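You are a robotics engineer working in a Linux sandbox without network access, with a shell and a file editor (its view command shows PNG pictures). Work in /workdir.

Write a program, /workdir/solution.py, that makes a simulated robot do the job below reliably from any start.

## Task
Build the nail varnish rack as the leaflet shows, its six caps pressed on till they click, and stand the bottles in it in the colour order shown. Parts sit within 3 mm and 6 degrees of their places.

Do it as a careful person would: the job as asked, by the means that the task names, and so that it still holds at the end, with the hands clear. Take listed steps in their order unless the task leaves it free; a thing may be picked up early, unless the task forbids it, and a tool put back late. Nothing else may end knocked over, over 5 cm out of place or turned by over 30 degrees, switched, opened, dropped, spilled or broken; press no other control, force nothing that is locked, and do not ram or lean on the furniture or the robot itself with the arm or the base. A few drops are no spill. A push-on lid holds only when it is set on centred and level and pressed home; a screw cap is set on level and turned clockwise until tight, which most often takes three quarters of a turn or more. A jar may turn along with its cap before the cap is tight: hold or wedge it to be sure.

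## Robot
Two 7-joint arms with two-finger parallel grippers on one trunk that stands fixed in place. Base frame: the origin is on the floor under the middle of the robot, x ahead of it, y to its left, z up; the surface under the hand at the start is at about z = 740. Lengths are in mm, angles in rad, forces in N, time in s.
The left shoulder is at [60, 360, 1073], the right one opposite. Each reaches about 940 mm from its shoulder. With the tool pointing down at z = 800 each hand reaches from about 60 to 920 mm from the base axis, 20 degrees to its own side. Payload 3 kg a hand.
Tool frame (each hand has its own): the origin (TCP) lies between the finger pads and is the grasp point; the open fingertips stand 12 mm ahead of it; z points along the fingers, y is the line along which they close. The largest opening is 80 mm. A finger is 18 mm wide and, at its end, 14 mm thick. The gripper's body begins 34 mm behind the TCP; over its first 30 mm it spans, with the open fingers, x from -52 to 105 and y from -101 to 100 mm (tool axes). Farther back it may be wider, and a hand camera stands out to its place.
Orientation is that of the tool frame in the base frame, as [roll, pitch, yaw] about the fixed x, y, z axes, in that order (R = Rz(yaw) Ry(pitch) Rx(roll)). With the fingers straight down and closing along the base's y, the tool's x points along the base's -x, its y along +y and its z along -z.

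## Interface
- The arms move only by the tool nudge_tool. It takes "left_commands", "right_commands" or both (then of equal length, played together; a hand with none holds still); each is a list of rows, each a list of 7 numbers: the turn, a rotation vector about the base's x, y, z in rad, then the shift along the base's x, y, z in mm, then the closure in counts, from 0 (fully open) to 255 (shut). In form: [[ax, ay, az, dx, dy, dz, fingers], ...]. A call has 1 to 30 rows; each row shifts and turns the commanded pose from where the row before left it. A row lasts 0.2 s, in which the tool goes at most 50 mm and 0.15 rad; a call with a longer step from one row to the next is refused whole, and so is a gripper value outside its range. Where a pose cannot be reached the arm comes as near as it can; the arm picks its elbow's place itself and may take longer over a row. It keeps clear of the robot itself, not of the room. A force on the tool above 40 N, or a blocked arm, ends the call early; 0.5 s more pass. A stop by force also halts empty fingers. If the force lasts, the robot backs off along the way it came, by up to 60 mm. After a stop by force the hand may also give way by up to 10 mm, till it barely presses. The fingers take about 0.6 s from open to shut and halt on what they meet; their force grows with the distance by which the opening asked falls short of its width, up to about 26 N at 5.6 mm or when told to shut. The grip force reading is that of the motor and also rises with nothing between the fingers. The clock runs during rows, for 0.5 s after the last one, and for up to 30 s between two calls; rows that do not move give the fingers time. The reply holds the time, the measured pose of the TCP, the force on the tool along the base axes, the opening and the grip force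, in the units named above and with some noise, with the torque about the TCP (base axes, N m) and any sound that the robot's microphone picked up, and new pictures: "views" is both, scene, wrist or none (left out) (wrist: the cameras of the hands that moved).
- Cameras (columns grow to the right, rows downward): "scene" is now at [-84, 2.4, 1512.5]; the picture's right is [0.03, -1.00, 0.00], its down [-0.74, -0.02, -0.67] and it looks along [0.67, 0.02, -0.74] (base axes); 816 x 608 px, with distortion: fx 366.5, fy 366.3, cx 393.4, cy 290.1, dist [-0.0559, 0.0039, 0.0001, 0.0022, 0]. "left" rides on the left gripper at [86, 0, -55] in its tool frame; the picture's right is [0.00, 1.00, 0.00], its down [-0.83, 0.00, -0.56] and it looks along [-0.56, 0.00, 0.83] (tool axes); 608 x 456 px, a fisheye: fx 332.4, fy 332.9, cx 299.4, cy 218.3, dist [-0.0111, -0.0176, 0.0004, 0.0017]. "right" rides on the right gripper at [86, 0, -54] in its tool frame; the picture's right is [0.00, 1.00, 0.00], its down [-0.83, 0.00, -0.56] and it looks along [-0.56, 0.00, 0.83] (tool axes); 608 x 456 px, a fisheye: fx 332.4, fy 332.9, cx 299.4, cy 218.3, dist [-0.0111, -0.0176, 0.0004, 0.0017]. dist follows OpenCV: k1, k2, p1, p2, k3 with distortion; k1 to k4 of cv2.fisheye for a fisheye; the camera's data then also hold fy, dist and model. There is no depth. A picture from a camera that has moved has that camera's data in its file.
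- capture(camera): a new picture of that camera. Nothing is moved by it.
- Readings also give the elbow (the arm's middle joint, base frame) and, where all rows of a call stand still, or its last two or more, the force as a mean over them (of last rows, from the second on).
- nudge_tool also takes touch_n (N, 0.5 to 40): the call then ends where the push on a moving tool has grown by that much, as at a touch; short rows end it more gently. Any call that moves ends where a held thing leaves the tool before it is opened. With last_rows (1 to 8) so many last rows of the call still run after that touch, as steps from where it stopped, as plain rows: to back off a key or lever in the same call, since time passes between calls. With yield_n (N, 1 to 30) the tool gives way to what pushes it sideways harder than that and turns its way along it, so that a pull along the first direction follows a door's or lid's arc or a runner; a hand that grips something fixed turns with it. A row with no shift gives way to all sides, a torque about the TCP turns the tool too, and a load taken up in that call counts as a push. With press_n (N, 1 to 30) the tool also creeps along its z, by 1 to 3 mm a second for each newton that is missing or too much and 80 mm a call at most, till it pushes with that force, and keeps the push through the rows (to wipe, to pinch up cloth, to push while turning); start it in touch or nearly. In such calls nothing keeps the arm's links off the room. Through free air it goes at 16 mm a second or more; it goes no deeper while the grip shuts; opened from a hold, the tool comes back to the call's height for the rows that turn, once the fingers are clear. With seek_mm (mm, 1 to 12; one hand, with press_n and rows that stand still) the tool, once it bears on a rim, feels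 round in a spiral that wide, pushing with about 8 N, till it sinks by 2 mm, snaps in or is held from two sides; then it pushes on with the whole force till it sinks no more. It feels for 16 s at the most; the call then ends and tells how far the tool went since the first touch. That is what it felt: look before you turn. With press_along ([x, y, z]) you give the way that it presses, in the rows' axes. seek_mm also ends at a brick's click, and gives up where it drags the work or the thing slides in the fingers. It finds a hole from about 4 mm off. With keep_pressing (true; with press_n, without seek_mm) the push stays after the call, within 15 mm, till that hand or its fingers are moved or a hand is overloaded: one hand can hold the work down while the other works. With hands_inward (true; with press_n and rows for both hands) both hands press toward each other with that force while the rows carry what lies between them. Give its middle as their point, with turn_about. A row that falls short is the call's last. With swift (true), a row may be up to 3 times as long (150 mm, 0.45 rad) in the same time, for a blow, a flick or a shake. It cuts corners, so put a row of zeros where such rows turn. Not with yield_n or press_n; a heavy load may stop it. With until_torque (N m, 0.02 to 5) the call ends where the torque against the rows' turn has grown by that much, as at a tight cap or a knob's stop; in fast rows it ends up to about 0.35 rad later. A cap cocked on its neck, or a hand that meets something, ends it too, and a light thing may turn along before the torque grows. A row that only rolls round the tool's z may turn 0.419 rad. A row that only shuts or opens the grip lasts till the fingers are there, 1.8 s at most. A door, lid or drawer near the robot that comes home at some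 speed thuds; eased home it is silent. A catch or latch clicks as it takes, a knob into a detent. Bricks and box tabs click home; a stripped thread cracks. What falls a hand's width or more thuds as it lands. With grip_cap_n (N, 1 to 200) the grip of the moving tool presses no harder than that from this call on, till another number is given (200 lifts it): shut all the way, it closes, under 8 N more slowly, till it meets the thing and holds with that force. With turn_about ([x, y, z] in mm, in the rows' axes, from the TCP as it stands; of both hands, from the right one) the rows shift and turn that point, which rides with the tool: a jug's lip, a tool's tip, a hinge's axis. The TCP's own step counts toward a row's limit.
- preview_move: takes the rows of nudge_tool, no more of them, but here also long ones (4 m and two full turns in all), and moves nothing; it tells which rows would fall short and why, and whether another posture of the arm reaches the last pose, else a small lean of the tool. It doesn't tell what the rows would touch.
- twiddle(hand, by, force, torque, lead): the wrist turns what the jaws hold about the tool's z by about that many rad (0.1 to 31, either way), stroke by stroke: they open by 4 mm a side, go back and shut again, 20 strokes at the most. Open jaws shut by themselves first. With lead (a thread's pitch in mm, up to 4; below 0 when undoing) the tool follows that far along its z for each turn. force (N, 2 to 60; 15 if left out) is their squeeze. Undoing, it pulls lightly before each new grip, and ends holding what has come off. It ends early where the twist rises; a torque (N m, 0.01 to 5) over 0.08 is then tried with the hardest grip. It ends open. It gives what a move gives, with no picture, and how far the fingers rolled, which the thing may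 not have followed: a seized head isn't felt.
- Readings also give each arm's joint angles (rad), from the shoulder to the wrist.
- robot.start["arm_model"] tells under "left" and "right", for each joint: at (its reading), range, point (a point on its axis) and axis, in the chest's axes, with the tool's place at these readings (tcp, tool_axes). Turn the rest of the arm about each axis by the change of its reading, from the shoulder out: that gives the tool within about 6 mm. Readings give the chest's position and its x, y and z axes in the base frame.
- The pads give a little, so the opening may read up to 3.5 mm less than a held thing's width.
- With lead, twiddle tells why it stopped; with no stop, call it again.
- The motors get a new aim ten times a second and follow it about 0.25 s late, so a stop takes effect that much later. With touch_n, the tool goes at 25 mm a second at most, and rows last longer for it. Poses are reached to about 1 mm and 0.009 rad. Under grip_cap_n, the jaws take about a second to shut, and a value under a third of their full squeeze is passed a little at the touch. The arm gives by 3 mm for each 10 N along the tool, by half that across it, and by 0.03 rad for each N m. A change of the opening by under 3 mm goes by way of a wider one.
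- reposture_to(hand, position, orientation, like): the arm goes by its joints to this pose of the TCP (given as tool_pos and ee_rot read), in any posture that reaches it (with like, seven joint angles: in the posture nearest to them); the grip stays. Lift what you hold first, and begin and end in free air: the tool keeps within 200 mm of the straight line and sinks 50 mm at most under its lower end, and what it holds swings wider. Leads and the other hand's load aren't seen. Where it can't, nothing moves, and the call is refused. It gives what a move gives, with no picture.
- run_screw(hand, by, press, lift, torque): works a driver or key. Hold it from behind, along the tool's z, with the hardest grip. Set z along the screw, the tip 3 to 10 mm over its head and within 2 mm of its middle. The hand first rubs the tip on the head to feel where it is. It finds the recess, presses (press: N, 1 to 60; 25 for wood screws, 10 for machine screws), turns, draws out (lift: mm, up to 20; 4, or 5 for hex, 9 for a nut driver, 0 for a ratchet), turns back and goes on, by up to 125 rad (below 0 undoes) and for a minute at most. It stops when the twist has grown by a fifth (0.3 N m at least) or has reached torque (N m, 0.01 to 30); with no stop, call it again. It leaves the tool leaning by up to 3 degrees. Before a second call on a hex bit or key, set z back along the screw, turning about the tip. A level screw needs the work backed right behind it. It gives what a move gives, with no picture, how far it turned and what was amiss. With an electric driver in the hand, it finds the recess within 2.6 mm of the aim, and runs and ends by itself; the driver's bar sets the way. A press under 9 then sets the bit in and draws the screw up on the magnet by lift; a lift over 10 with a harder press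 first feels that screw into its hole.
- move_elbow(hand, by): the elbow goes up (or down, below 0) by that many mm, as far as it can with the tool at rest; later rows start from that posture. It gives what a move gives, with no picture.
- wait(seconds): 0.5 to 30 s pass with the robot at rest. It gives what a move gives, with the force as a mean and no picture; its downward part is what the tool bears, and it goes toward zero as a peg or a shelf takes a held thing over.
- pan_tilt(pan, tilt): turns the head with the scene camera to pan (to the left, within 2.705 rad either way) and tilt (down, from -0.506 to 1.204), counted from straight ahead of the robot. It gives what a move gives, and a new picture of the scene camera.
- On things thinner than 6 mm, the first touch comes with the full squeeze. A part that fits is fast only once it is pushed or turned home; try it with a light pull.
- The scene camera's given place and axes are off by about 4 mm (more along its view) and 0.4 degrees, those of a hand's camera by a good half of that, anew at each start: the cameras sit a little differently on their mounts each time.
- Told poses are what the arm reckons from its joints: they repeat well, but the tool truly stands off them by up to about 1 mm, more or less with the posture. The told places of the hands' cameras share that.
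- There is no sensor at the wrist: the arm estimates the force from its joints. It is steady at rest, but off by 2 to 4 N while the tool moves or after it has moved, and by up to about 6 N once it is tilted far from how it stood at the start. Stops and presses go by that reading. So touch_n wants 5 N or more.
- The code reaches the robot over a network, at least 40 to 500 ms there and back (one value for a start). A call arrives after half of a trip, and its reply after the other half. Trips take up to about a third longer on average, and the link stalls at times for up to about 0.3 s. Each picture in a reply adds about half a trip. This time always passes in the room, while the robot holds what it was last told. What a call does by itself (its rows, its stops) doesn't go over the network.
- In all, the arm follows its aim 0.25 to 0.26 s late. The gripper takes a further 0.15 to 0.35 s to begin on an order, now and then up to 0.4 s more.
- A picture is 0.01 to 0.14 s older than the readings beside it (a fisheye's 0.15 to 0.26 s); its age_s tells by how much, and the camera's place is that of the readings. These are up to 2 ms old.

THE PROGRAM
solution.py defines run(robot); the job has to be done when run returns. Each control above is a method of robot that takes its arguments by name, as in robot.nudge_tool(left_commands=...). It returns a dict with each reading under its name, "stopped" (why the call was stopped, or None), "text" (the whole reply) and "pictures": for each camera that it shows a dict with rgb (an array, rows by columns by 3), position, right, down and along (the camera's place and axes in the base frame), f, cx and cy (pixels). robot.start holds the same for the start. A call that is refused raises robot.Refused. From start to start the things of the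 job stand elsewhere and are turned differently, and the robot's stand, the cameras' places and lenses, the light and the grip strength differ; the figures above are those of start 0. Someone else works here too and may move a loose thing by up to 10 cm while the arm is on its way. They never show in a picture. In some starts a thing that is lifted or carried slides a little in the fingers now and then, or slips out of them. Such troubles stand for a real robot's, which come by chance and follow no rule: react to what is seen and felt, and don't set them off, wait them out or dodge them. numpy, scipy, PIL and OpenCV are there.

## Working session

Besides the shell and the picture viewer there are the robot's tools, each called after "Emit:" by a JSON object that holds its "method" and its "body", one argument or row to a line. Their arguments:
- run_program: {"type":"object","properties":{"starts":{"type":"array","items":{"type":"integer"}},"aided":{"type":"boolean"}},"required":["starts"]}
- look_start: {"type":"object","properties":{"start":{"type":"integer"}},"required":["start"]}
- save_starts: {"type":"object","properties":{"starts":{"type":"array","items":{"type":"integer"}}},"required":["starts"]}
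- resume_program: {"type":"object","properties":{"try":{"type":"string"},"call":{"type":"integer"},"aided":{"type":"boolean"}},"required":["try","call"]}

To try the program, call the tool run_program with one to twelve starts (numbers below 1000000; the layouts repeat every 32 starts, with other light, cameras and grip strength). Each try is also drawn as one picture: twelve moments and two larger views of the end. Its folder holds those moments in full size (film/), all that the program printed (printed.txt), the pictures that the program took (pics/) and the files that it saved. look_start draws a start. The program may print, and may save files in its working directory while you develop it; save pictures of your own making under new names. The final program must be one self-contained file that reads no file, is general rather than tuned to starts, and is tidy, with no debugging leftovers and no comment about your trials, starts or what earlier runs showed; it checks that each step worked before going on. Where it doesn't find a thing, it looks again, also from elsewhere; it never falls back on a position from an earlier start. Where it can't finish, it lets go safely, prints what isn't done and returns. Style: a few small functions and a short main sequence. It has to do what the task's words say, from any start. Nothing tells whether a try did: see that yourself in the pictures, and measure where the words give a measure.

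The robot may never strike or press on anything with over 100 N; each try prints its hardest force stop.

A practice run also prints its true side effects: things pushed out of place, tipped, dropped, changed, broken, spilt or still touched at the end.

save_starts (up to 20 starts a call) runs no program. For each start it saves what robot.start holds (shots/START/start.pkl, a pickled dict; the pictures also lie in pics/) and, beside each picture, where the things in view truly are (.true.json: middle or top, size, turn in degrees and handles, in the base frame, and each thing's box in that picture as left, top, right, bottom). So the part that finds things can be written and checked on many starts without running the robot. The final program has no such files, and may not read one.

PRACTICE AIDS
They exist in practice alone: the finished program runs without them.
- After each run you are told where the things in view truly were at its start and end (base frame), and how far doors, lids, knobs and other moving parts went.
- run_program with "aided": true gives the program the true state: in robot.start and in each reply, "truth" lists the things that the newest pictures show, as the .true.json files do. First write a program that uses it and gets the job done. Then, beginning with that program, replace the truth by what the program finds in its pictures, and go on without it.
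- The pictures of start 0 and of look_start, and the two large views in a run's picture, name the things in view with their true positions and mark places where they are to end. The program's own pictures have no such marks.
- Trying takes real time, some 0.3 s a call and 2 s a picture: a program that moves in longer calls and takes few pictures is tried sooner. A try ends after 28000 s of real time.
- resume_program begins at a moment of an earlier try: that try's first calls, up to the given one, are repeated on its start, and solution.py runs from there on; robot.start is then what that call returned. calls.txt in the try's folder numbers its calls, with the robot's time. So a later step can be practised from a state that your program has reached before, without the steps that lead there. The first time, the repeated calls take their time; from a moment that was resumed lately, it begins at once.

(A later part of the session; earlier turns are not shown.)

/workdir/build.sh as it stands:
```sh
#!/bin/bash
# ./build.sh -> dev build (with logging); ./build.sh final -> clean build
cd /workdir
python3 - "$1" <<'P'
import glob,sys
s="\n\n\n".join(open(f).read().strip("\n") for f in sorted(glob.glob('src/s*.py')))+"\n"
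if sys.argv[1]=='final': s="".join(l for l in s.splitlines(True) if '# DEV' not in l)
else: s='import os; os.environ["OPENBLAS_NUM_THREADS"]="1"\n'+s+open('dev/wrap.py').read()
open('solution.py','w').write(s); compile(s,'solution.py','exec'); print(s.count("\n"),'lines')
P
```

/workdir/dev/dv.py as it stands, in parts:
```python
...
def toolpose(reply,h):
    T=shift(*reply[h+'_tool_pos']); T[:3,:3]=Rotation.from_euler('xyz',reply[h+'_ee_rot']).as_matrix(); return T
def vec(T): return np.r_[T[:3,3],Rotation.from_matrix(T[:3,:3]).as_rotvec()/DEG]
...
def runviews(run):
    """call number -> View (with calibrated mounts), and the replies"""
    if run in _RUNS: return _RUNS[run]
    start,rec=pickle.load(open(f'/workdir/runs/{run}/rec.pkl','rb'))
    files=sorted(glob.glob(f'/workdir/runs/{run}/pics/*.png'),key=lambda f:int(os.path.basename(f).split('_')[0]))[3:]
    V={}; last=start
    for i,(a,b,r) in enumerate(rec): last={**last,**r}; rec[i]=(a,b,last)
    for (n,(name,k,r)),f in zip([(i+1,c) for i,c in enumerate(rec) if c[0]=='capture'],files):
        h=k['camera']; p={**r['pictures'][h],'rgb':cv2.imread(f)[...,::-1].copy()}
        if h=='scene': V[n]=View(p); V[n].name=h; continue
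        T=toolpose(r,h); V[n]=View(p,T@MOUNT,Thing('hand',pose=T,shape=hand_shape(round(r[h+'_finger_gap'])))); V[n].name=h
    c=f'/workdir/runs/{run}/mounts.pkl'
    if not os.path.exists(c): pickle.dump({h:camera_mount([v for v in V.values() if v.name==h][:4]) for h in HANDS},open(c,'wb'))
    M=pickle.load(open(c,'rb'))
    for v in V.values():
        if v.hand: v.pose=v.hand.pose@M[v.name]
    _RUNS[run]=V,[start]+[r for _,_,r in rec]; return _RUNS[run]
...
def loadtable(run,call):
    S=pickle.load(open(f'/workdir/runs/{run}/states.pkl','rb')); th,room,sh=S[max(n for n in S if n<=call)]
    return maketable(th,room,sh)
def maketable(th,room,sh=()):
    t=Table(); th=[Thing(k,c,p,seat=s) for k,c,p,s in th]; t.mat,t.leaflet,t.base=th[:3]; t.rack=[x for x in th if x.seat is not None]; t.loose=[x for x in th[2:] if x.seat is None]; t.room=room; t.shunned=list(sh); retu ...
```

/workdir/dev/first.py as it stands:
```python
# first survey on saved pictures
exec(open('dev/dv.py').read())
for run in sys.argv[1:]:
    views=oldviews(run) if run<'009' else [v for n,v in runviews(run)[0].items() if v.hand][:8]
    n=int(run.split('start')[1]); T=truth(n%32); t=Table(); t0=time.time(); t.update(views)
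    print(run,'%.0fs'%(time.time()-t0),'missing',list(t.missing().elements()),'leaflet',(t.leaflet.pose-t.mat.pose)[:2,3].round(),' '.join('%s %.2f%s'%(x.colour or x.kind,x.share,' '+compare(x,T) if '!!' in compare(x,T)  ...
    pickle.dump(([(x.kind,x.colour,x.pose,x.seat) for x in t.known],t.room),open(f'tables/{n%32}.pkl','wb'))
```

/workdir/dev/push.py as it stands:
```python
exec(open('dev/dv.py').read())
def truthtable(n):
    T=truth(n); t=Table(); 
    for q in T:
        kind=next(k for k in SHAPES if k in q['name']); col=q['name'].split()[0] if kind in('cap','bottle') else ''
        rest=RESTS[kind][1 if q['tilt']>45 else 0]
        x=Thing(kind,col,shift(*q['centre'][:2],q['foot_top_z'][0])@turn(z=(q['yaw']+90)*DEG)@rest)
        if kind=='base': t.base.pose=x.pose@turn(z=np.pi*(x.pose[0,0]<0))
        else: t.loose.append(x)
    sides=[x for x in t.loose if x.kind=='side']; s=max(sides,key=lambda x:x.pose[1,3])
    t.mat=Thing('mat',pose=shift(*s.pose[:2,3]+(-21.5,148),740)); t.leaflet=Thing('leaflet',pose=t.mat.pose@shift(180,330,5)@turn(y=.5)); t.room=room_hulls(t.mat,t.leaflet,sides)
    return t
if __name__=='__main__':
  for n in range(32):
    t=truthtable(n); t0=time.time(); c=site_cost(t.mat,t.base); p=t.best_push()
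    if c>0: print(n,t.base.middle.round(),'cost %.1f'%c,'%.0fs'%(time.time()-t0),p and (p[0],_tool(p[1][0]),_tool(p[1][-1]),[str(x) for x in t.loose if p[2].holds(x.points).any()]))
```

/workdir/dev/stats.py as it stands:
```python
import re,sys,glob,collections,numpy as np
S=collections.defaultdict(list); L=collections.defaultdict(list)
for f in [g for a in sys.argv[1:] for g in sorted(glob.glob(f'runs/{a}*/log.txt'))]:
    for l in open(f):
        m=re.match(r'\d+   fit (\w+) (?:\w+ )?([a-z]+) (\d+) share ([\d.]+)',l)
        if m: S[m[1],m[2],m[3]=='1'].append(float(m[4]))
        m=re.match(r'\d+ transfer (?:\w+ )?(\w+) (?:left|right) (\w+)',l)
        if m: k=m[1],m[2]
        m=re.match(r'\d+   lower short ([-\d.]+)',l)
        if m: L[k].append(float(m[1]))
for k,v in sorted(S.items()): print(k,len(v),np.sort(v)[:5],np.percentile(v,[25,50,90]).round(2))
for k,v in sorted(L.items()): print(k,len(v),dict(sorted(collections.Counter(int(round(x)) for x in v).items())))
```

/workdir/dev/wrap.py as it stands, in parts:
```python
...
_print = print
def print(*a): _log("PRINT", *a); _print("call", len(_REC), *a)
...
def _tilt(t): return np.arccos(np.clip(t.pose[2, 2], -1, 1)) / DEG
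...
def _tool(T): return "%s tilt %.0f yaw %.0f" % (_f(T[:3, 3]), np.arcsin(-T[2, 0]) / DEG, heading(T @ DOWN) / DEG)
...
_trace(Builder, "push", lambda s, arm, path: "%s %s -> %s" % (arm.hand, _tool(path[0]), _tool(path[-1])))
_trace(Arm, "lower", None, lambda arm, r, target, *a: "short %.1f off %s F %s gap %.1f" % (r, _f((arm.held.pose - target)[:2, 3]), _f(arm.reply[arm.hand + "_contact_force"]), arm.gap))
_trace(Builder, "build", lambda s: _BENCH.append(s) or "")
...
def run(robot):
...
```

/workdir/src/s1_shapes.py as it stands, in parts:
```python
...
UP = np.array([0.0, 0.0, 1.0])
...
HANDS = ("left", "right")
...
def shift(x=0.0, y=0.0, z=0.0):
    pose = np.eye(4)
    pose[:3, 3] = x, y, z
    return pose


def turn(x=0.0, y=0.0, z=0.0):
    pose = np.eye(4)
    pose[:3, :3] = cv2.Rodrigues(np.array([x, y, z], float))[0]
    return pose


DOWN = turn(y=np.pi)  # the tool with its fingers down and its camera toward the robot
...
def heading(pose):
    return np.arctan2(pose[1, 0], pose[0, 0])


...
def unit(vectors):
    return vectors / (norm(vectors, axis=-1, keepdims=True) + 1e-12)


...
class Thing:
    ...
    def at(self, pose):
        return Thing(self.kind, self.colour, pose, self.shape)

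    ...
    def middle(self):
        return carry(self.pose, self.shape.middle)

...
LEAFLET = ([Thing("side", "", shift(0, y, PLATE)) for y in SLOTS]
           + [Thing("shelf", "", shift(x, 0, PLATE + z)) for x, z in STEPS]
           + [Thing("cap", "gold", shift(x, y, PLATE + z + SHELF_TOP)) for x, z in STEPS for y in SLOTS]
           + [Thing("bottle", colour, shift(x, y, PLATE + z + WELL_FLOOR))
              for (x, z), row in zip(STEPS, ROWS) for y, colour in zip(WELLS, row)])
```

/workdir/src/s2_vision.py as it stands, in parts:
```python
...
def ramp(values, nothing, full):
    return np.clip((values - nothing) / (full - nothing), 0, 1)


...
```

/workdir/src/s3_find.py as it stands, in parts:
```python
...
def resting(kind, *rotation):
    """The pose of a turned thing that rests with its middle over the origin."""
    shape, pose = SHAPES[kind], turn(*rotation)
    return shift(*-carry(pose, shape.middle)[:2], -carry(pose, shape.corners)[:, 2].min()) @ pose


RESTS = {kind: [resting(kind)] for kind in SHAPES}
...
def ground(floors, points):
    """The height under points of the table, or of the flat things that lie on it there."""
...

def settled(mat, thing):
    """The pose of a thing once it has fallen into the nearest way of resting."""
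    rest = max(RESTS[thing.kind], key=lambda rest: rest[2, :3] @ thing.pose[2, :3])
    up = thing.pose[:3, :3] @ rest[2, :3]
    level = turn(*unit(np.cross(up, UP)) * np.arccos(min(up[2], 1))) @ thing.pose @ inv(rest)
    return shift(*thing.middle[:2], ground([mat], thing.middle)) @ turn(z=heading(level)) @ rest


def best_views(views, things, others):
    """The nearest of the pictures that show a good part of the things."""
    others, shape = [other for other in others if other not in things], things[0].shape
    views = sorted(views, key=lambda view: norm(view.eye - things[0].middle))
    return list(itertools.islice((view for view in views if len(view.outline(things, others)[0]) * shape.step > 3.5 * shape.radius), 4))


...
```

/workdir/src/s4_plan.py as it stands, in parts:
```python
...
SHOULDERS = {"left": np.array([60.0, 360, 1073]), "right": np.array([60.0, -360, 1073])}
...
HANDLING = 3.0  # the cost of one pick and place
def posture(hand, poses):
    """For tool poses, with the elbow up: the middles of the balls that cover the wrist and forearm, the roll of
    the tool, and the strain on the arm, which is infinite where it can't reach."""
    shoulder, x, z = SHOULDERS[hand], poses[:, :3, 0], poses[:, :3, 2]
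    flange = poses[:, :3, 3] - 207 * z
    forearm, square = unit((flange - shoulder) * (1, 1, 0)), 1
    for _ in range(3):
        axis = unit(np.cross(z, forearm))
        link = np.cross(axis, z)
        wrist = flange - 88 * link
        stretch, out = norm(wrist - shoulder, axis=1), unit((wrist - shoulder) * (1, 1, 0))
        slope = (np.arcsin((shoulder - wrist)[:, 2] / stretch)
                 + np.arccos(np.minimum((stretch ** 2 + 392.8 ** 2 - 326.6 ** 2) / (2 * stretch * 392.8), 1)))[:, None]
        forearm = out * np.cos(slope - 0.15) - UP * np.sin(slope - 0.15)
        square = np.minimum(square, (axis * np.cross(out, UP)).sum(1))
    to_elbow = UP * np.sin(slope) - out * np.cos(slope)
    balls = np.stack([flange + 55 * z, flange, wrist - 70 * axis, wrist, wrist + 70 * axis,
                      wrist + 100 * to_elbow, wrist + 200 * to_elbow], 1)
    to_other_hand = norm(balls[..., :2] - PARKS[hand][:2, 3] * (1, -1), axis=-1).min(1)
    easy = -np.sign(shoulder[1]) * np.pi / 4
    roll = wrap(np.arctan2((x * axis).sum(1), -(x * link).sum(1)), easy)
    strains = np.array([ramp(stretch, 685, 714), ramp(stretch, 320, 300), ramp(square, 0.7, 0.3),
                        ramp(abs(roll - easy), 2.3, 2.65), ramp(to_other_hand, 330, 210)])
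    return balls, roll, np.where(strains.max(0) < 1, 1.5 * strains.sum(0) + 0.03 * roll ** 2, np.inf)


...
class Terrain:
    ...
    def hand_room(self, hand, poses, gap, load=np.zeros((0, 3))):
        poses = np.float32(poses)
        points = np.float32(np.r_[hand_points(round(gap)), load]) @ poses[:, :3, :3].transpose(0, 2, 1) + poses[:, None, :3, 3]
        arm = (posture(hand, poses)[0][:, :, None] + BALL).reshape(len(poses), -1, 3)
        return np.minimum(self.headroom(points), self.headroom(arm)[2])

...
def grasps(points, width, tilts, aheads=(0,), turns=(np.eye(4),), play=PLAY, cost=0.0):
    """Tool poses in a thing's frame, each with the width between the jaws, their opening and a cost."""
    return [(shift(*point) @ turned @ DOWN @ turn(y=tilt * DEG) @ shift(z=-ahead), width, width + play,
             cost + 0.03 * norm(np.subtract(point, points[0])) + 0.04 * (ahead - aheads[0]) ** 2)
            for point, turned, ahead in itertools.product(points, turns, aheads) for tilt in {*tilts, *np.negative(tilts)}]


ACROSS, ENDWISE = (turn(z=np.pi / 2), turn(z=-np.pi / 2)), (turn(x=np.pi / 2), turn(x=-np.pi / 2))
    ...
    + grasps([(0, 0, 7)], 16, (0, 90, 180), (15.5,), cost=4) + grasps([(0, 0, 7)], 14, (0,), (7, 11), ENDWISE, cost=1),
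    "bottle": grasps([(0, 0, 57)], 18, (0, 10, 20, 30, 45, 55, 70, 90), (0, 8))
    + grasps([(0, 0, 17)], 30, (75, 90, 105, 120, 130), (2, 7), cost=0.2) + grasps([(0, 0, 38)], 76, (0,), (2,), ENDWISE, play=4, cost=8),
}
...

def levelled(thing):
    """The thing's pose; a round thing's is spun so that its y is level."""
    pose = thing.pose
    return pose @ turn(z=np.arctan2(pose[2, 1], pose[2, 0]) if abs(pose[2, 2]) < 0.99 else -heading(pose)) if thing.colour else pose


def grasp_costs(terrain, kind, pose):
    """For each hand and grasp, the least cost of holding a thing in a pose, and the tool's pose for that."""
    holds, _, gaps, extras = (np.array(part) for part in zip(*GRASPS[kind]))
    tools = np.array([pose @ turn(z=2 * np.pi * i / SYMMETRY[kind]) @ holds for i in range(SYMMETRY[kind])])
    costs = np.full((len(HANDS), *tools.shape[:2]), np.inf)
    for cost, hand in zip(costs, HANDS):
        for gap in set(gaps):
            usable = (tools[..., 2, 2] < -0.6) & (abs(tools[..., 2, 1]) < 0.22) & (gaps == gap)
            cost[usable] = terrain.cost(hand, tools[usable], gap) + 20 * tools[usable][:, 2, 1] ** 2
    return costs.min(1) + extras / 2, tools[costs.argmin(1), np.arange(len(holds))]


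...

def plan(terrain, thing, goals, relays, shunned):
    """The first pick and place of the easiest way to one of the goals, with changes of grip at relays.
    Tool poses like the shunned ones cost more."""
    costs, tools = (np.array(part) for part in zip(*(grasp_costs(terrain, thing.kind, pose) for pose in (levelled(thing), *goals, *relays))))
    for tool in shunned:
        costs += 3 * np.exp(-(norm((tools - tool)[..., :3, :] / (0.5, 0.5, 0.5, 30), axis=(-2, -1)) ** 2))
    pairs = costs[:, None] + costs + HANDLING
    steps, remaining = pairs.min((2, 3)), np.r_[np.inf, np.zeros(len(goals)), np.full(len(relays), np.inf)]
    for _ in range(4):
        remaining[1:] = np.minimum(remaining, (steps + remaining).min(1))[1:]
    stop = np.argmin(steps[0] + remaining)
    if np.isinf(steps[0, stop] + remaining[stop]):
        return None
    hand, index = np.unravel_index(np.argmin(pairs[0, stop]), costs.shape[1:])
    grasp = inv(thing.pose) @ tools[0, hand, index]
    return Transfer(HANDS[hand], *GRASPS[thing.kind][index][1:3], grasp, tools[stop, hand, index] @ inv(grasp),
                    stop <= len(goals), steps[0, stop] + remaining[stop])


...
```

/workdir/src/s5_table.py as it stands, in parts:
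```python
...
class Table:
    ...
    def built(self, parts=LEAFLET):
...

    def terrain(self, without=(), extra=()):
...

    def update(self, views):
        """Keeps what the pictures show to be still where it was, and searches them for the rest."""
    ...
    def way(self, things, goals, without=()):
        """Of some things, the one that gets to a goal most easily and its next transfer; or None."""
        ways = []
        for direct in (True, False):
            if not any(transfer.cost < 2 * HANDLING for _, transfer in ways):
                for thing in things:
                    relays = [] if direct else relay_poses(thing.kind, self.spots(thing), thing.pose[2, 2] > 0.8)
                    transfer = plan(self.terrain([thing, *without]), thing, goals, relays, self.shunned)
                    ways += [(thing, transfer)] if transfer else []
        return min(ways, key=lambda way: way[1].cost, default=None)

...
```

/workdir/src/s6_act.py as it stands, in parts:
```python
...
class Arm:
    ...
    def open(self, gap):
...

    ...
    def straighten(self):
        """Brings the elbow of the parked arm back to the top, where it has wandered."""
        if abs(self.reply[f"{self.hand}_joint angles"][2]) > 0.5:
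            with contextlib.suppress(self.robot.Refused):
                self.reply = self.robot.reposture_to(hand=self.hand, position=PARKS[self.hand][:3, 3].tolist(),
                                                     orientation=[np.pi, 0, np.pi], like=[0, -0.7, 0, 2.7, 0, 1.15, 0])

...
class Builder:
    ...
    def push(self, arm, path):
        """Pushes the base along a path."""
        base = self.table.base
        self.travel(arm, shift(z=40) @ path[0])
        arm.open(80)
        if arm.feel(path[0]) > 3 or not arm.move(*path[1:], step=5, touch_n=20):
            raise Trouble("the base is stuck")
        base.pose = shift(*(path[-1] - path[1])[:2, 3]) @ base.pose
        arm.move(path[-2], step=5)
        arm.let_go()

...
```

```bash
cd /workdir && cat > dev/fake.py <<'P'
# dry run of planning with a perfect kinematic robot and known things: fake.py LAYOUT | RUN CALL
__name__='x'; exec(open('dev/push.py').read())
class Fake:
    replay=1
    class Refused(Exception): pass
    def __init__(s): s.T={'left':shift(602,285,1072)@DOWN,'right':shift(642,-189,1018)@DOWN}; s.g={h:80 for h in HANDS}; s.t=0; s.start=s.reply()
    def reply(s):
        r={'stopped':None,'text':'time snap'}
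        for h in HANDS: r.update({h+'_tool_pos':s.T[h][:3,3].copy(),h+'_ee_rot':Rotation.from_matrix(s.T[h][:3,:3]).as_euler('xyz'),h+'_finger_gap':s.g[h],h+'_joint angles':[0]*7,h+'_contact_force':[0,0,0]})
        return r
    def nudge_tool(s,left_commands=None,right_commands=None,**k):
        h='left' if left_commands else 'right'; s.t+=.8
        for r in left_commands or right_commands:
            assert norm(r[:3])<=.15 and norm(r[3:6])<=50,r
            s.T[h][:3,:3]=turn(*r[:3])[:3,:3]@s.T[h][:3,:3]; s.T[h][:3,3]+=r[3:6]; s.g[h]=80*(1-r[6]/255) if r[6]<255 else W[0]; s.t+=.2
        return s.reply()
W=[0]; _p=Builder.pick
def pick(s,a,t,tr): W[0]=tr.width; return _p(s,a,t,tr)
Builder.pick=pick; Arm.look=lambda s:None; refit=lambda *a,**k:.9
a=sys.argv[1]
TAB=loadtable(a,int(sys.argv[2])) if 'start' in a else maketable(*pickle.load(open(f'tables/{a}.pkl','rb'))) if os.path.exists(f'tables/{a}.pkl') else truthtable(int(a))
exec(os.environ.get('EDIT',''))
def survey(s): s.table=TAB
Builder.survey=survey
R=Fake(); run(R); _print("\n".join(l for l in _LOG if ' lower' not in l and not ('SEAT cost 3' in l) and 'build' not in l),R.t)
P
(python3 dev/fake.py 25 2>&1 | uniq | cut -c1-200 > /tmp/o1) & EDIT='c=[x for x in TAB.loose if x.kind=="cap"]; c[0].pose=c[0].pose@RESTS["cap"][2]; c[1].pose=c[1].pose@RESTS["cap"][1]; s=[x for x in TAB.loose if x.kind=="side"]; s[0].pose=shift(400,200,740)@RESTS["side"][1]; h=min(TAB.loose,key=lambda x:norm(x.middle-(640,186,752))); h.pose=shift(27,-12)@h.pose' python3 dev/fake.py 20 2>&1 | cut -c1-200; wait; cat /tmp/o1
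```

```text
Trouble: there is no way to fit the white bottle.
Trouble: there is no way to fit the white bottle.
Trouble: there is no way to fit the white bottle.
Trouble: there is no way to fit the white bottle.
Trouble: there is no way to fit the white bottle.
Trouble: there is no way to fit the white bottle.
Trouble: there is no way to fit the white bottle.
Trouble: there is no way to fit the white bottle.
Trouble: there is no way to fit the white bottle.
Trouble: there is no way to fit the white bottle.
Trouble: there is no way to fit the white bottle.
Trouble: there is no way to fit the white bottle.
Trouble: there is no way to fit the white bottle.
Trouble: there is no way to fit the white bottle.
Not fitted: white bottle
real 76 cpu 76
0 transfer gold cap right aside cost 4.1 w16 [795.7 -24.5 761.5] tilt 10 yaw 15 -> [386.8 -81.2 756.4] tilt 10 yaw 45
24 transfer side left SEAT cost 13.4 w46 [446.0 172.7 756.2] tilt -45 yaw -90 -> [736.0 -151.2 833.9] tilt 45 yaw -90
49 transfer shelf left SEAT cost 5.5 w21 [721.4 210.2 763.3] tilt -0 yaw -0 -> [690.1 -50.5 827.0] tilt -0 yaw -0
62 transfer shelf left SEAT cost 4.2 w44 [666.7 175.8 761.4] tilt 10 yaw -90 -> [736.1 -72.8 853.2] tilt 10 yaw -90
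112 transfer gold cap left SEAT cost 5.9 w16 [755.2 325.5 758.1] tilt 20 yaw -75 -> [685.9 -162.5 840.0] tilt 20 yaw -0
124 transfer gold cap left SEAT cost 8.6 w16 [573.6 208.5 762.3] tilt -50 yaw 0 -> [728.9 17.6 867.0] tilt 40 yaw -30
136 transfer gold cap left relay cost 19.2 w16 [594.1 256.6 762.6] tilt 30 yaw -105 -> [486.5 -0.0 757.4] tilt -45 yaw 0
148 transfer gold cap right relay cost 19.6 w16 [487.1 2.4 756.2] tilt -45 yaw 15 -> [482.6 -4.6 760.2] tilt 30 yaw 135
161 transfer gold cap right relay cost 19.6 w16 [487.4 1.9 756.2] tilt -45 yaw 15 -> [482.6 -4.6 760.2] tilt 30 yaw 135
173 transfer gold cap right relay cost 19.6 w16 [487.4 1.9 756.2] tilt -45 yaw 15 -> [482.6 -4.6 760.2] tilt 30 yaw 135
185 transfer gold cap right SEAT cost 10.2 w16 [471.9 7.0 756.3] tilt -50 yaw 131 -> [728.0 -164.8 866.6] tilt 40 yaw 15
209 transfer orange bottle right SEAT cost 5.6 w18 [922.5 -344.5 796.3] tilt 30 yaw 15 -> [644.1 -74.5 842.0] tilt 30 yaw 45
233 transfer green bottle right relay cost 15.7 w30 [850.8 -374.4 756.2] tilt -0 yaw 180 -> [443.3 -14.7 756.8] tilt 0 yaw -135
245 transfer green bottle left SEAT cost 9.8 w18 [475.2 17.2 760.5] tilt -45 yaw 45 -> [685.3 -23.8 875.7] tilt 45 yaw -30 685.4000000000106
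The rack is built and filled.
real 55 cpu 55
0 transfer shelf left aside cost 3.3 w44 [649.9 67.5 760.9] tilt -0 yaw -116 -> [406.0 110.0 756.5] tilt 0 yaw -45
12 transfer green bottle right aside cost 3.0 w18 [583.6 -114.9 802.1] tilt 0 yaw 30 -> [346.0 10.0 797.0] tilt 0 yaw 45
24 push left [797.5 11.7 777.1] tilt 15 yaw -3 -> [607.7 20.9 777.1] tilt 15 yaw -3
46 transfer side right SEAT cost 4.3 w10 [719.4 -128.7 825.5] tilt 20 yaw -0 -> [766.8 25.2 829.0] tilt 20 yaw 86
106 transfer gold cap left relay cost 11.0 w16 [534.7 378.0 760.3] tilt -0 yaw 0 -> [446.0 100.0 754.0] tilt 0 yaw -30
118 transfer gold cap right SEAT cost 8.0 w16 [445.8 100.1 762.5] tilt 0 yaw 45 -> [762.4 -52.4 811.0] tilt -0 yaw 87
144 transfer gold cap left relay cost 12.1 w16 [729.3 275.5 759.5] tilt 0 yaw -0 -> [446.0 100.0 754.0] tilt 0 yaw -30
156 transfer gold cap right SEAT cost 9.1 w16 [446.3 99.8 762.5] tilt 0 yaw 45 -> [765.7 -6.4 838.8] tilt -0 yaw 87
169 transfer gold cap left SEAT cost 4.0 w16 [805.8 426.3 759.5] tilt 0 yaw 0 -> [593.2 48.1 869.9] tilt -2 yaw -18
182 transfer gold cap left relay cost 17.8 w16 [691.4 233.3 762.2] tilt -12 yaw 77 -> [544.3 198.3 763.2] tilt 15 yaw 45
194 transfer gold cap left relay cost 24.5 w16 [548.2 205.5 763.4] tilt 30 yaw -112 -> [452.0 106.0 757.4] tilt -45 yaw 45
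207 transfer gold cap left relay cost 25.0 w16 [450.1 105.3 758.3] tilt 30 yaw -128 -> [452.5 106.5 758.1] tilt -45 yaw 45
220 transfer gold cap left relay cost 25.0 w16 [449.6 104.8 758.3] tilt 30 yaw -127 -> [452.5 106.5 758.1] tilt -45 yaw 45
233 transfer gold cap left relay cost 15.3 w16 [441.3 93.5 757.2] tilt -40 yaw -126 -> [550.5 204.5 765.3] tilt 32 yaw -135
246 transfer gold cap left SEAT cost 7.6 w16 [545.7 199.7 768.5] tilt 0 yaw -15 -> [769.0 39.6 866.6] tilt -2 yaw -18
283 transfer yellow bottle right relay cost 17.5 w30 [857.1 -308.0 756.6] tilt -15 yaw -177 -> [411.1 -185.1 756.8] tilt -15 yaw -45
297 transfer yellow bottle right relay cost 13.4 w18 [382.3 -156.3 754.8] tilt 0 yaw 135 -> [409.6 -156.4 754.8] tilt 0 yaw 45
309 transfer yellow bottle right SEAT cost 9.9 w18 [413.7 -152.3 760.5] tilt -45 yaw 45 -> [726.2 -55.4 843.6] tilt 46 yaw 115
333 transfer teal bottle right relay cost 14.2 w18 [438.4 -350.9 754.6] tilt 0 yaw -177 -> [409.6 -156.4 754.8] tilt 0 yaw 45
345 transfer teal bottle right SEAT cost 9.9 w18 [413.7 -152.3 760.5] tilt -45 yaw 45 -> [681.6 -7.1 873.3] tilt 46 yaw 115
369 transfer purple bottle right relay cost 12.6 w18 [437.7 -35.5 753.7] tilt 0 yaw 174 -> [449.6 -116.4 754.8] tilt 0 yaw 45
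381 transfer purple bottle right SEAT cost 9.5 w18 [453.1 -112.9 760.5] tilt -45 yaw 45 -> [629.4 43.7 903.2] tilt 43 yaw 26 944.0000000000425
```

```bash
cd /workdir && cat > /tmp/a.py <<'P'
__name__='x'; exec(open('dev/push.py').read())
t=maketable(*pickle.load(open('tables/20.pkl','rb')))
w=[x for x in t.loose if x.colour=='white'][0]
for parts in ([],t.built(LEAFLET[:19])):
    c,tools=grasp_costs(t.terrain(t.loose,parts),'bottle',levelled(w)); print([(HANDS[h],i,round(c[h,i],1),_tool(tools[h,i])) for h,i in zip(*np.nonzero(np.isfinite(c)))])
c,tools=grasp_costs(t.terrain(t.loose,parts),'bottle',t.built()[-1].pose); print([(HANDS[h],int(i),round(float(c[h,i]),1)) for h,i in zip(*np.nonzero(np.isfinite(c)))])
t=truthtable(25); t.base.pose=shift(-180,9,6)@t.base.pose
for k in range(5,11):
    ter=t.terrain(t.loose,t.built(LEAFLET[:k])); c,tools=grasp_costs(ter,'cap',t.built()[k].pose); h,i=np.unravel_index(np.argmin(c),c.shape); print(k,c.min(1),_tool(tools[h,i]),ter.hand_room(HANDS[h],tools[h,i][None],28).ravel(),posture(HANDS[h],tools[h,i][None])[2])
P
python3 /tmp/a.py | sed 's/np.[a-z0-9]*//g'
```

```text
[]
[]
[('left', 2, 3.7), ('left', 6, 2.7), ('left', 7, 0.4), ('left', 8, 3.5), ('left', 9, 4.5), ('left', 10, 2.6), ('left', 11, 1.4), ('left', 14, 3.8), ('left', 17, 2.2), ('left', 21, 3.9), ('left', 22, 1.7), ('left', 23, 4.4), ('left', 24, 4.4), ('left', 25, 3.9), ('left', 26, 2.6), ('left', 29, 3.7), ('right', 0, 0.0), ('right', 2, 0.9), ('right', 6, 0.1), ('right', 7, 0.4), ('right', 8, 2.1), ('right', 9, 2.2), ('right', 10, 0.4), ('right', 11, 0.1), ('right', 14, 0.9), ('right', 15, 1.3), ('right', 17, 2.2), ('right', 21, 1.4), ('right', 22, 1.7), ('right', 23, 3.4), ('right', 24, 3.4), ('right', 25, 1.7), ('right', 26, 1.4), ('right', 29, 2.2)]
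5 [0.6  0.03] [582.7 -43.3 809.0] tilt 0 yaw 87 [1.8 1.8 1.8] [0.03]
6 [ inf 0.04] [758.5 -52.5 809.0] tilt 0 yaw 87 [1.8 1.8 1.8] [0.04]
7 [0.03 0.03] [585.1 2.6 837.0] tilt 0 yaw 87 [1.8 1.8 1.8] [0.03]
8 [0.85 0.26] [760.8 -8.3 839.4] tilt 10 yaw 87 [2.78 2.78 2.78] [0.04]
9 [0.   0.07] [587.5 48.5 865.0] tilt 0 yaw -33 [1.8 1.8 1.8] [0.]
10 [0.   0.23] [763.3 39.3 865.0] tilt 0 yaw -18 [1.8 1.8 1.8] [0.]
```

```bash
cd /workdir && python3 - <<'P'
s=open('src/s4_plan.py').read()
s=s.replace("strains = np.array([ramp(stretch, 685, 714), ramp(stretch, 320, 300)","strains = np.array([ramp(stretch, 685, 718), ramp(stretch, 712, 718), ramp(stretch, 320, 300)")
s=s.replace('''    "bottle": grasps([(0, 0, 57)], 18, (0, 10, 20, 30, 45, 55, 70, 90), (0, 8))
''','''    "bottle": grasps([(0, 0, 57)], 18, (0, 10, 20, 30, 45, 55, 70, 90), (0, 8)) + grasps([(0, 0, 67)], 17.5, (40, 50), (7, 10), cost=2)
''')
s=s.replace("(75, 90, 105, 120, 130), (2, 7), cost=0.2)","(45, 60, 75, 90, 105, 120, 130), (2, 7), cost=0.2)")
a=s.index("def plan("); b=s.index("    steps, remaining")
s=s[:a]+'''def plan(terrain, mat, thing, goals, relays, shunned):
    """The first pick and place of the easiest way to one of the goals, with changes of grip at relays.
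    Tool poses like the shunned ones cost more."""
    poses = [levelled(thing), *goals, *relays]
    costs, tools = (np.array(part) for part in zip(*(grasp_costs(terrain, thing.kind, pose) for pose in poses)))
    for tool in shunned:
        costs += 3 * np.exp(-(norm((tools - tool)[..., :3, :] / (0.5, 0.5, 0.5, 30), axis=(-2, -1)) ** 2))
    rests = [0] + [np.argmin(norm(poses - settled(mat, thing.at(pose)), axis=(1, 2))) for pose in poses[1:]]
    pairs = costs[rests, None] + costs + HANDLING
'''+s[b:]
open('src/s4_plan.py','w').write(s)
s=open('src/s5_table.py').read()
s=s.replace("plan(self.terrain([thing, *without]), thing,","plan(self.terrain([thing, *without]), self.mat, thing,")
open('src/s5_table.py','w').write(s)
s=open('src/s6_act.py').read()
s=s.replace("base.pose = shift(*(path[-1] - path[1])[:2, 3]) @ base.pose","base.pose = settled(self.table.mat, base.at(shift(*(path[-1] - path[1])[:2, 3]) @ base.pose))")
open('src/s6_act.py','w').write(s)
P
cat > /tmp/a.py <<'P'
__name__='x'; exec(open('dev/push.py').read())
for n in range(32):
    t=truthtable(n); out=[]
    for w in t.loose:
        c,tools=grasp_costs(t.terrain(t.loose),w.kind,levelled(w))
        if c.min()>2: out.append('%s %s T%d c%.1f r%.0f'%(w,w.middle.round(),_tilt(w),c.min(),min(norm(w.middle-s) for s in SHOULDERS.values())))
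    if out: print(n,out)
P
python3 /tmp/a.py &
EDIT='c=[x for x in TAB.loose if x.kind=="cap"]; c[0].pose=c[0].pose@RESTS["cap"][2]; c[1].pose=c[1].pose@RESTS["cap"][1]' python3 dev/fake.py 20 2>&1 | cut -c1-200|uniq; wait
```

```text
0 ['shelf [516. 330. 746.] T0 cinf r562']
1 ['red bottle [ 922. -163.  778.] T0 c2.8 r932']
2 ['shelf [ 507. -141.  746.] T0 cinf r595']
5 ['shelf [517.  54. 746.] T0 cinf r640']
10 ['red bottle [897. -44. 778.] T0 c3.4 r942']
12 ['green bottle [903.  94. 778.] T0 c2.8 r932']
13 ['green bottle [879. -77. 752.] T90 c2.7 r924']
14 ['blue bottle [ 889. -136.  748.] T90 cinf r918', 'purple bottle [ 939. -217.  778.] T0 c3.1 r938']
16 ['white bottle [918. 138. 778.] T0 c3.2 r934']
17 ['yellow bottle [900. -56. 778.] T0 c3.2 r941', 'green bottle [ 939. -214.  778.] T0 c3.1 r939']
18 ['yellow bottle [ 935. -334.  778.] T0 c2.0 r924']
19 ['yellow bottle [ 943. -294.  778.] T0 c2.9 r933']
20 ['white bottle [ 945. -164.  778.] T0 c4.9 r953']
21 ['white bottle [ 938. -166.  750.] T90 c3.6 r955']
22 ['white bottle [899. -32. 778.] T0 c4.0 r948']
25 ['yellow bottle [ 880. -306.  748.] T90 cinf r884']
26 ['green bottle [ 931. -198.  778.] T0 c2.9 r934']
27 ['green bottle [879.  46. 749.] T90 c3.0 r935']
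29 ['orange bottle [885.  -8. 752.] T90 c3.5 r953']
31 ['shelf [507. 252. 746.] T0 cinf r564', 'yellow bottle [ 936. -130.  778.] T0 c4.8 r953']
The rack is built and filled.
real 48 cpu 48
0 transfer white bottle right aside cost 11.7 w17 [939.5 -165.4 814.0] tilt 40 yaw 15 -> [394.2 -81.7 814.7] tilt 40 yaw 165
13 transfer gold cap right aside cost 4.0 w16 [795.7 -24.5 761.5] tilt 10 yaw 15 -> [347.6 8.4 756.4] tilt 10 yaw 75
73 transfer shelf left SEAT cost 4.1 w44 [721.4 188.0 761.7] tilt 10 yaw -90 -> [736.1 -72.8 853.2] tilt 10 yaw -90
123 transfer gold cap left SEAT cost 5.9 w16 [755.2 325.5 758.1] tilt 20 yaw -75 -> [685.9 -162.5 840.0] tilt 20 yaw -0
135 transfer gold cap left SEAT cost 8.6 w16 [573.6 208.5 762.3] tilt -50 yaw 0 -> [728.9 17.6 867.0] tilt 40 yaw -30
147 transfer gold cap left relay cost 16.3 w16 [594.1 256.6 762.6] tilt 30 yaw -105 -> [554.0 136.0 763.4] tilt -45 yaw 45
159 transfer gold cap left relay cost 16.3 w16 [550.8 135.0 763.4] tilt 30 yaw -120 -> [554.0 136.0 763.4] tilt -45 yaw 45
171 transfer gold cap left relay cost 16.3 w16 [551.3 135.5 763.4] tilt 30 yaw -120 -> [554.0 136.0 763.4] tilt -45 yaw 45
183 transfer gold cap left relay cost 16.3 w16 [551.2 135.4 763.4] tilt 30 yaw -120 -> [554.0 136.0 763.4] tilt -45 yaw 45
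195 transfer gold cap right relay cost 9.3 w16 [545.4 126.4 762.2] tilt 30 yaw 54 -> [494.4 10.0 756.2] tilt -42 yaw -0
232 transfer orange bottle right SEAT cost 5.5 w18 [922.5 -344.5 796.3] tilt 30 yaw 15 -> [644.1 -74.5 842.0] tilt 30 yaw 45
256 transfer green bottle right relay cost 14.6 w30 [850.8 -374.4 756.2] tilt -0 yaw 180 -> [437.2 60.0 756.8] tilt 0 yaw 180
268 transfer green bottle left SEAT cost 9.1 w17 [492.2 60.0 759.3] tilt -50 yaw -0 -> [686.3 -24.4 885.4] tilt 40 yaw -30 757.400000000019
```

```bash
cd /workdir && python3 - <<'P'
s=open('src/s4_plan.py').read()
a=s.index("def levelled("); b=s.index("def grasp_costs")
s=s[:a]+s[b:]
s=s.replace("76, (0,), (2,), ENDWISE","76, (0,), (2, 9), ENDWISE")
open('src/s4_plan.py','w').write(s)
s=open('src/s3_find.py').read()
a=s.index("def settled("); b=s.index("def best_views")
s=s[:a]+'''def levelled(thing):
    """The thing's pose; a round thing's is spun so that its y is level."""
    pose = thing.pose
    spin = np.arctan2(-pose[2, 1], -pose[2, 0]) if abs(pose[2, 2]) < 0.99 else -heading(pose)
    return pose @ turn(z=spin) if thing.colour else pose


def settled(mat, thing):
    """The pose of a thing once it has fallen into the nearest way of resting."""
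    pose = levelled(thing)
    rest = max(RESTS[thing.kind], key=lambda rest: rest[2, :3] @ pose[2, :3])
    up = pose[:3, :3] @ rest[2, :3]
    level = turn(*unit(np.cross(up, UP)) * np.arccos(min(up[2], 1))) @ pose @ inv(rest)
    return shift(*thing.middle[:2], ground([mat], thing.middle)) @ turn(z=heading(level)) @ rest @ inv(pose) @ thing.pose


'''+s[b:]
open('src/s3_find.py','w').write(s)
P
EDIT='c=[x for x in TAB.loose if x.kind=="cap"]; c[0].pose=c[0].pose@RESTS["cap"][2]; c[1].pose=c[1].pose@RESTS["cap"][1]' python3 dev/fake.py 20 2>&1 | cut -c1-200|uniq | grep cap & python3 dev/fake.py 18 2>&1 | cut -c1-200|uniq; wait; ./build.sh
```

```text
The rack is built and filled.
real 28 cpu 27
36 transfer shelf left SEAT cost 4.0 w44 [554.4 185.0 759.7] tilt 0 yaw -90 -> [599.8 -60.7 821.1] tilt 0 yaw -21
60 transfer gold cap left SEAT cost 4.1 w16 [720.0 385.9 755.3] tilt -10 yaw -0 -> [500.4 -73.3 809.6] tilt -8 yaw -111
72 transfer gold cap left SEAT cost 5.3 w16 [781.7 343.3 755.7] tilt -10 yaw -0 -> [664.3 -137.5 810.4] tilt -8 yaw -111
132 transfer red bottle right relay cost 17.4 w18 [676.2 -558.7 761.9] tilt -20 yaw -87 -> [361.5 5.5 762.4] tilt -20 yaw 135
146 transfer red bottle right SEAT cost 9.9 w17 [352.9 14.1 760.2] tilt -40 yaw 135 -> [541.9 -89.2 855.9] tilt 49 yaw 127
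170 transfer yellow bottle right SEAT cost 6.0 w18 [934.8 -332.6 797.7] tilt 30 yaw 0 -> [627.8 -120.4 841.8] tilt 29 yaw 113
194 transfer teal bottle right relay cost 14.5 w30 [468.1 -403.0 756.4] tilt 0 yaw -3 -> [391.7 -24.7 756.8] tilt 0 yaw -45
206 transfer teal bottle right SEAT cost 10.1 w17 [352.9 14.1 759.3] tilt -50 yaw 135 -> [602.0 -62.9 883.6] tilt 39 yaw 113
219 transfer blue bottle right SEAT cost 5.1 w18 [869.8 -80.5 797.2] tilt 20 yaw 15 -> [644.8 -76.7 868.3] tilt 19 yaw 9
231 transfer purple bottle right relay cost 14.1 w18 [435.6 -339.8 754.6] tilt -0 yaw 2 -> [363.4 -23.6 754.8] tilt 0 yaw 45
243 transfer purple bottle left SEAT cost 10.3 w17 [353.4 -33.6 760.2] tilt -40 yaw -135 -> [577.8 3.1 908.9] tilt 51 yaw -173
256 transfer pink bottle right relay cost 12.8 w18 [434.6 -282.2 754.5] tilt -0 yaw 3 -> [426.2 -220.0 754.8] tilt 0 yaw 180
270 transfer pink bottle right SEAT cost 9.2 w17 [440.9 -220.0 760.2] tilt -40 yaw 0 -> [621.5 -18.3 909.3] tilt 49 yaw 142 669.000000000009
13 transfer gold cap right aside cost 4.0 w16 [795.7 -24.5 761.5] tilt 10 yaw 15 -> [347.6 8.4 756.4] tilt 10 yaw 75
123 transfer gold cap left SEAT cost 5.9 w16 [755.2 325.5 758.1] tilt 20 yaw -75 -> [685.9 -162.5 840.0] tilt 20 yaw -0
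135 transfer gold cap left SEAT cost 8.6 w16 [573.6 208.5 762.3] tilt -50 yaw 0 -> [728.9 17.6 867.0] tilt 40 yaw -30
147 transfer gold cap left relay cost 16.3 w16 [594.1 256.6 762.6] tilt 30 yaw -105 -> [554.0 136.0 763.4] tilt -45 yaw 45
159 transfer gold cap right relay cost 9.2 w16 [544.5 126.5 762.2] tilt 30 yaw 45 -> [494.4 10.0 756.2] tilt -42 yaw -0
1425 lines
```

```bash
cd /workdir && sed -i 's/17.5, (40, 50), (7, 10), cost=2)/17.5, (40, 50), (7, 10), cost=3.5)/' src/s4_plan.py && ./build.sh
```

```text
1425 lines
```

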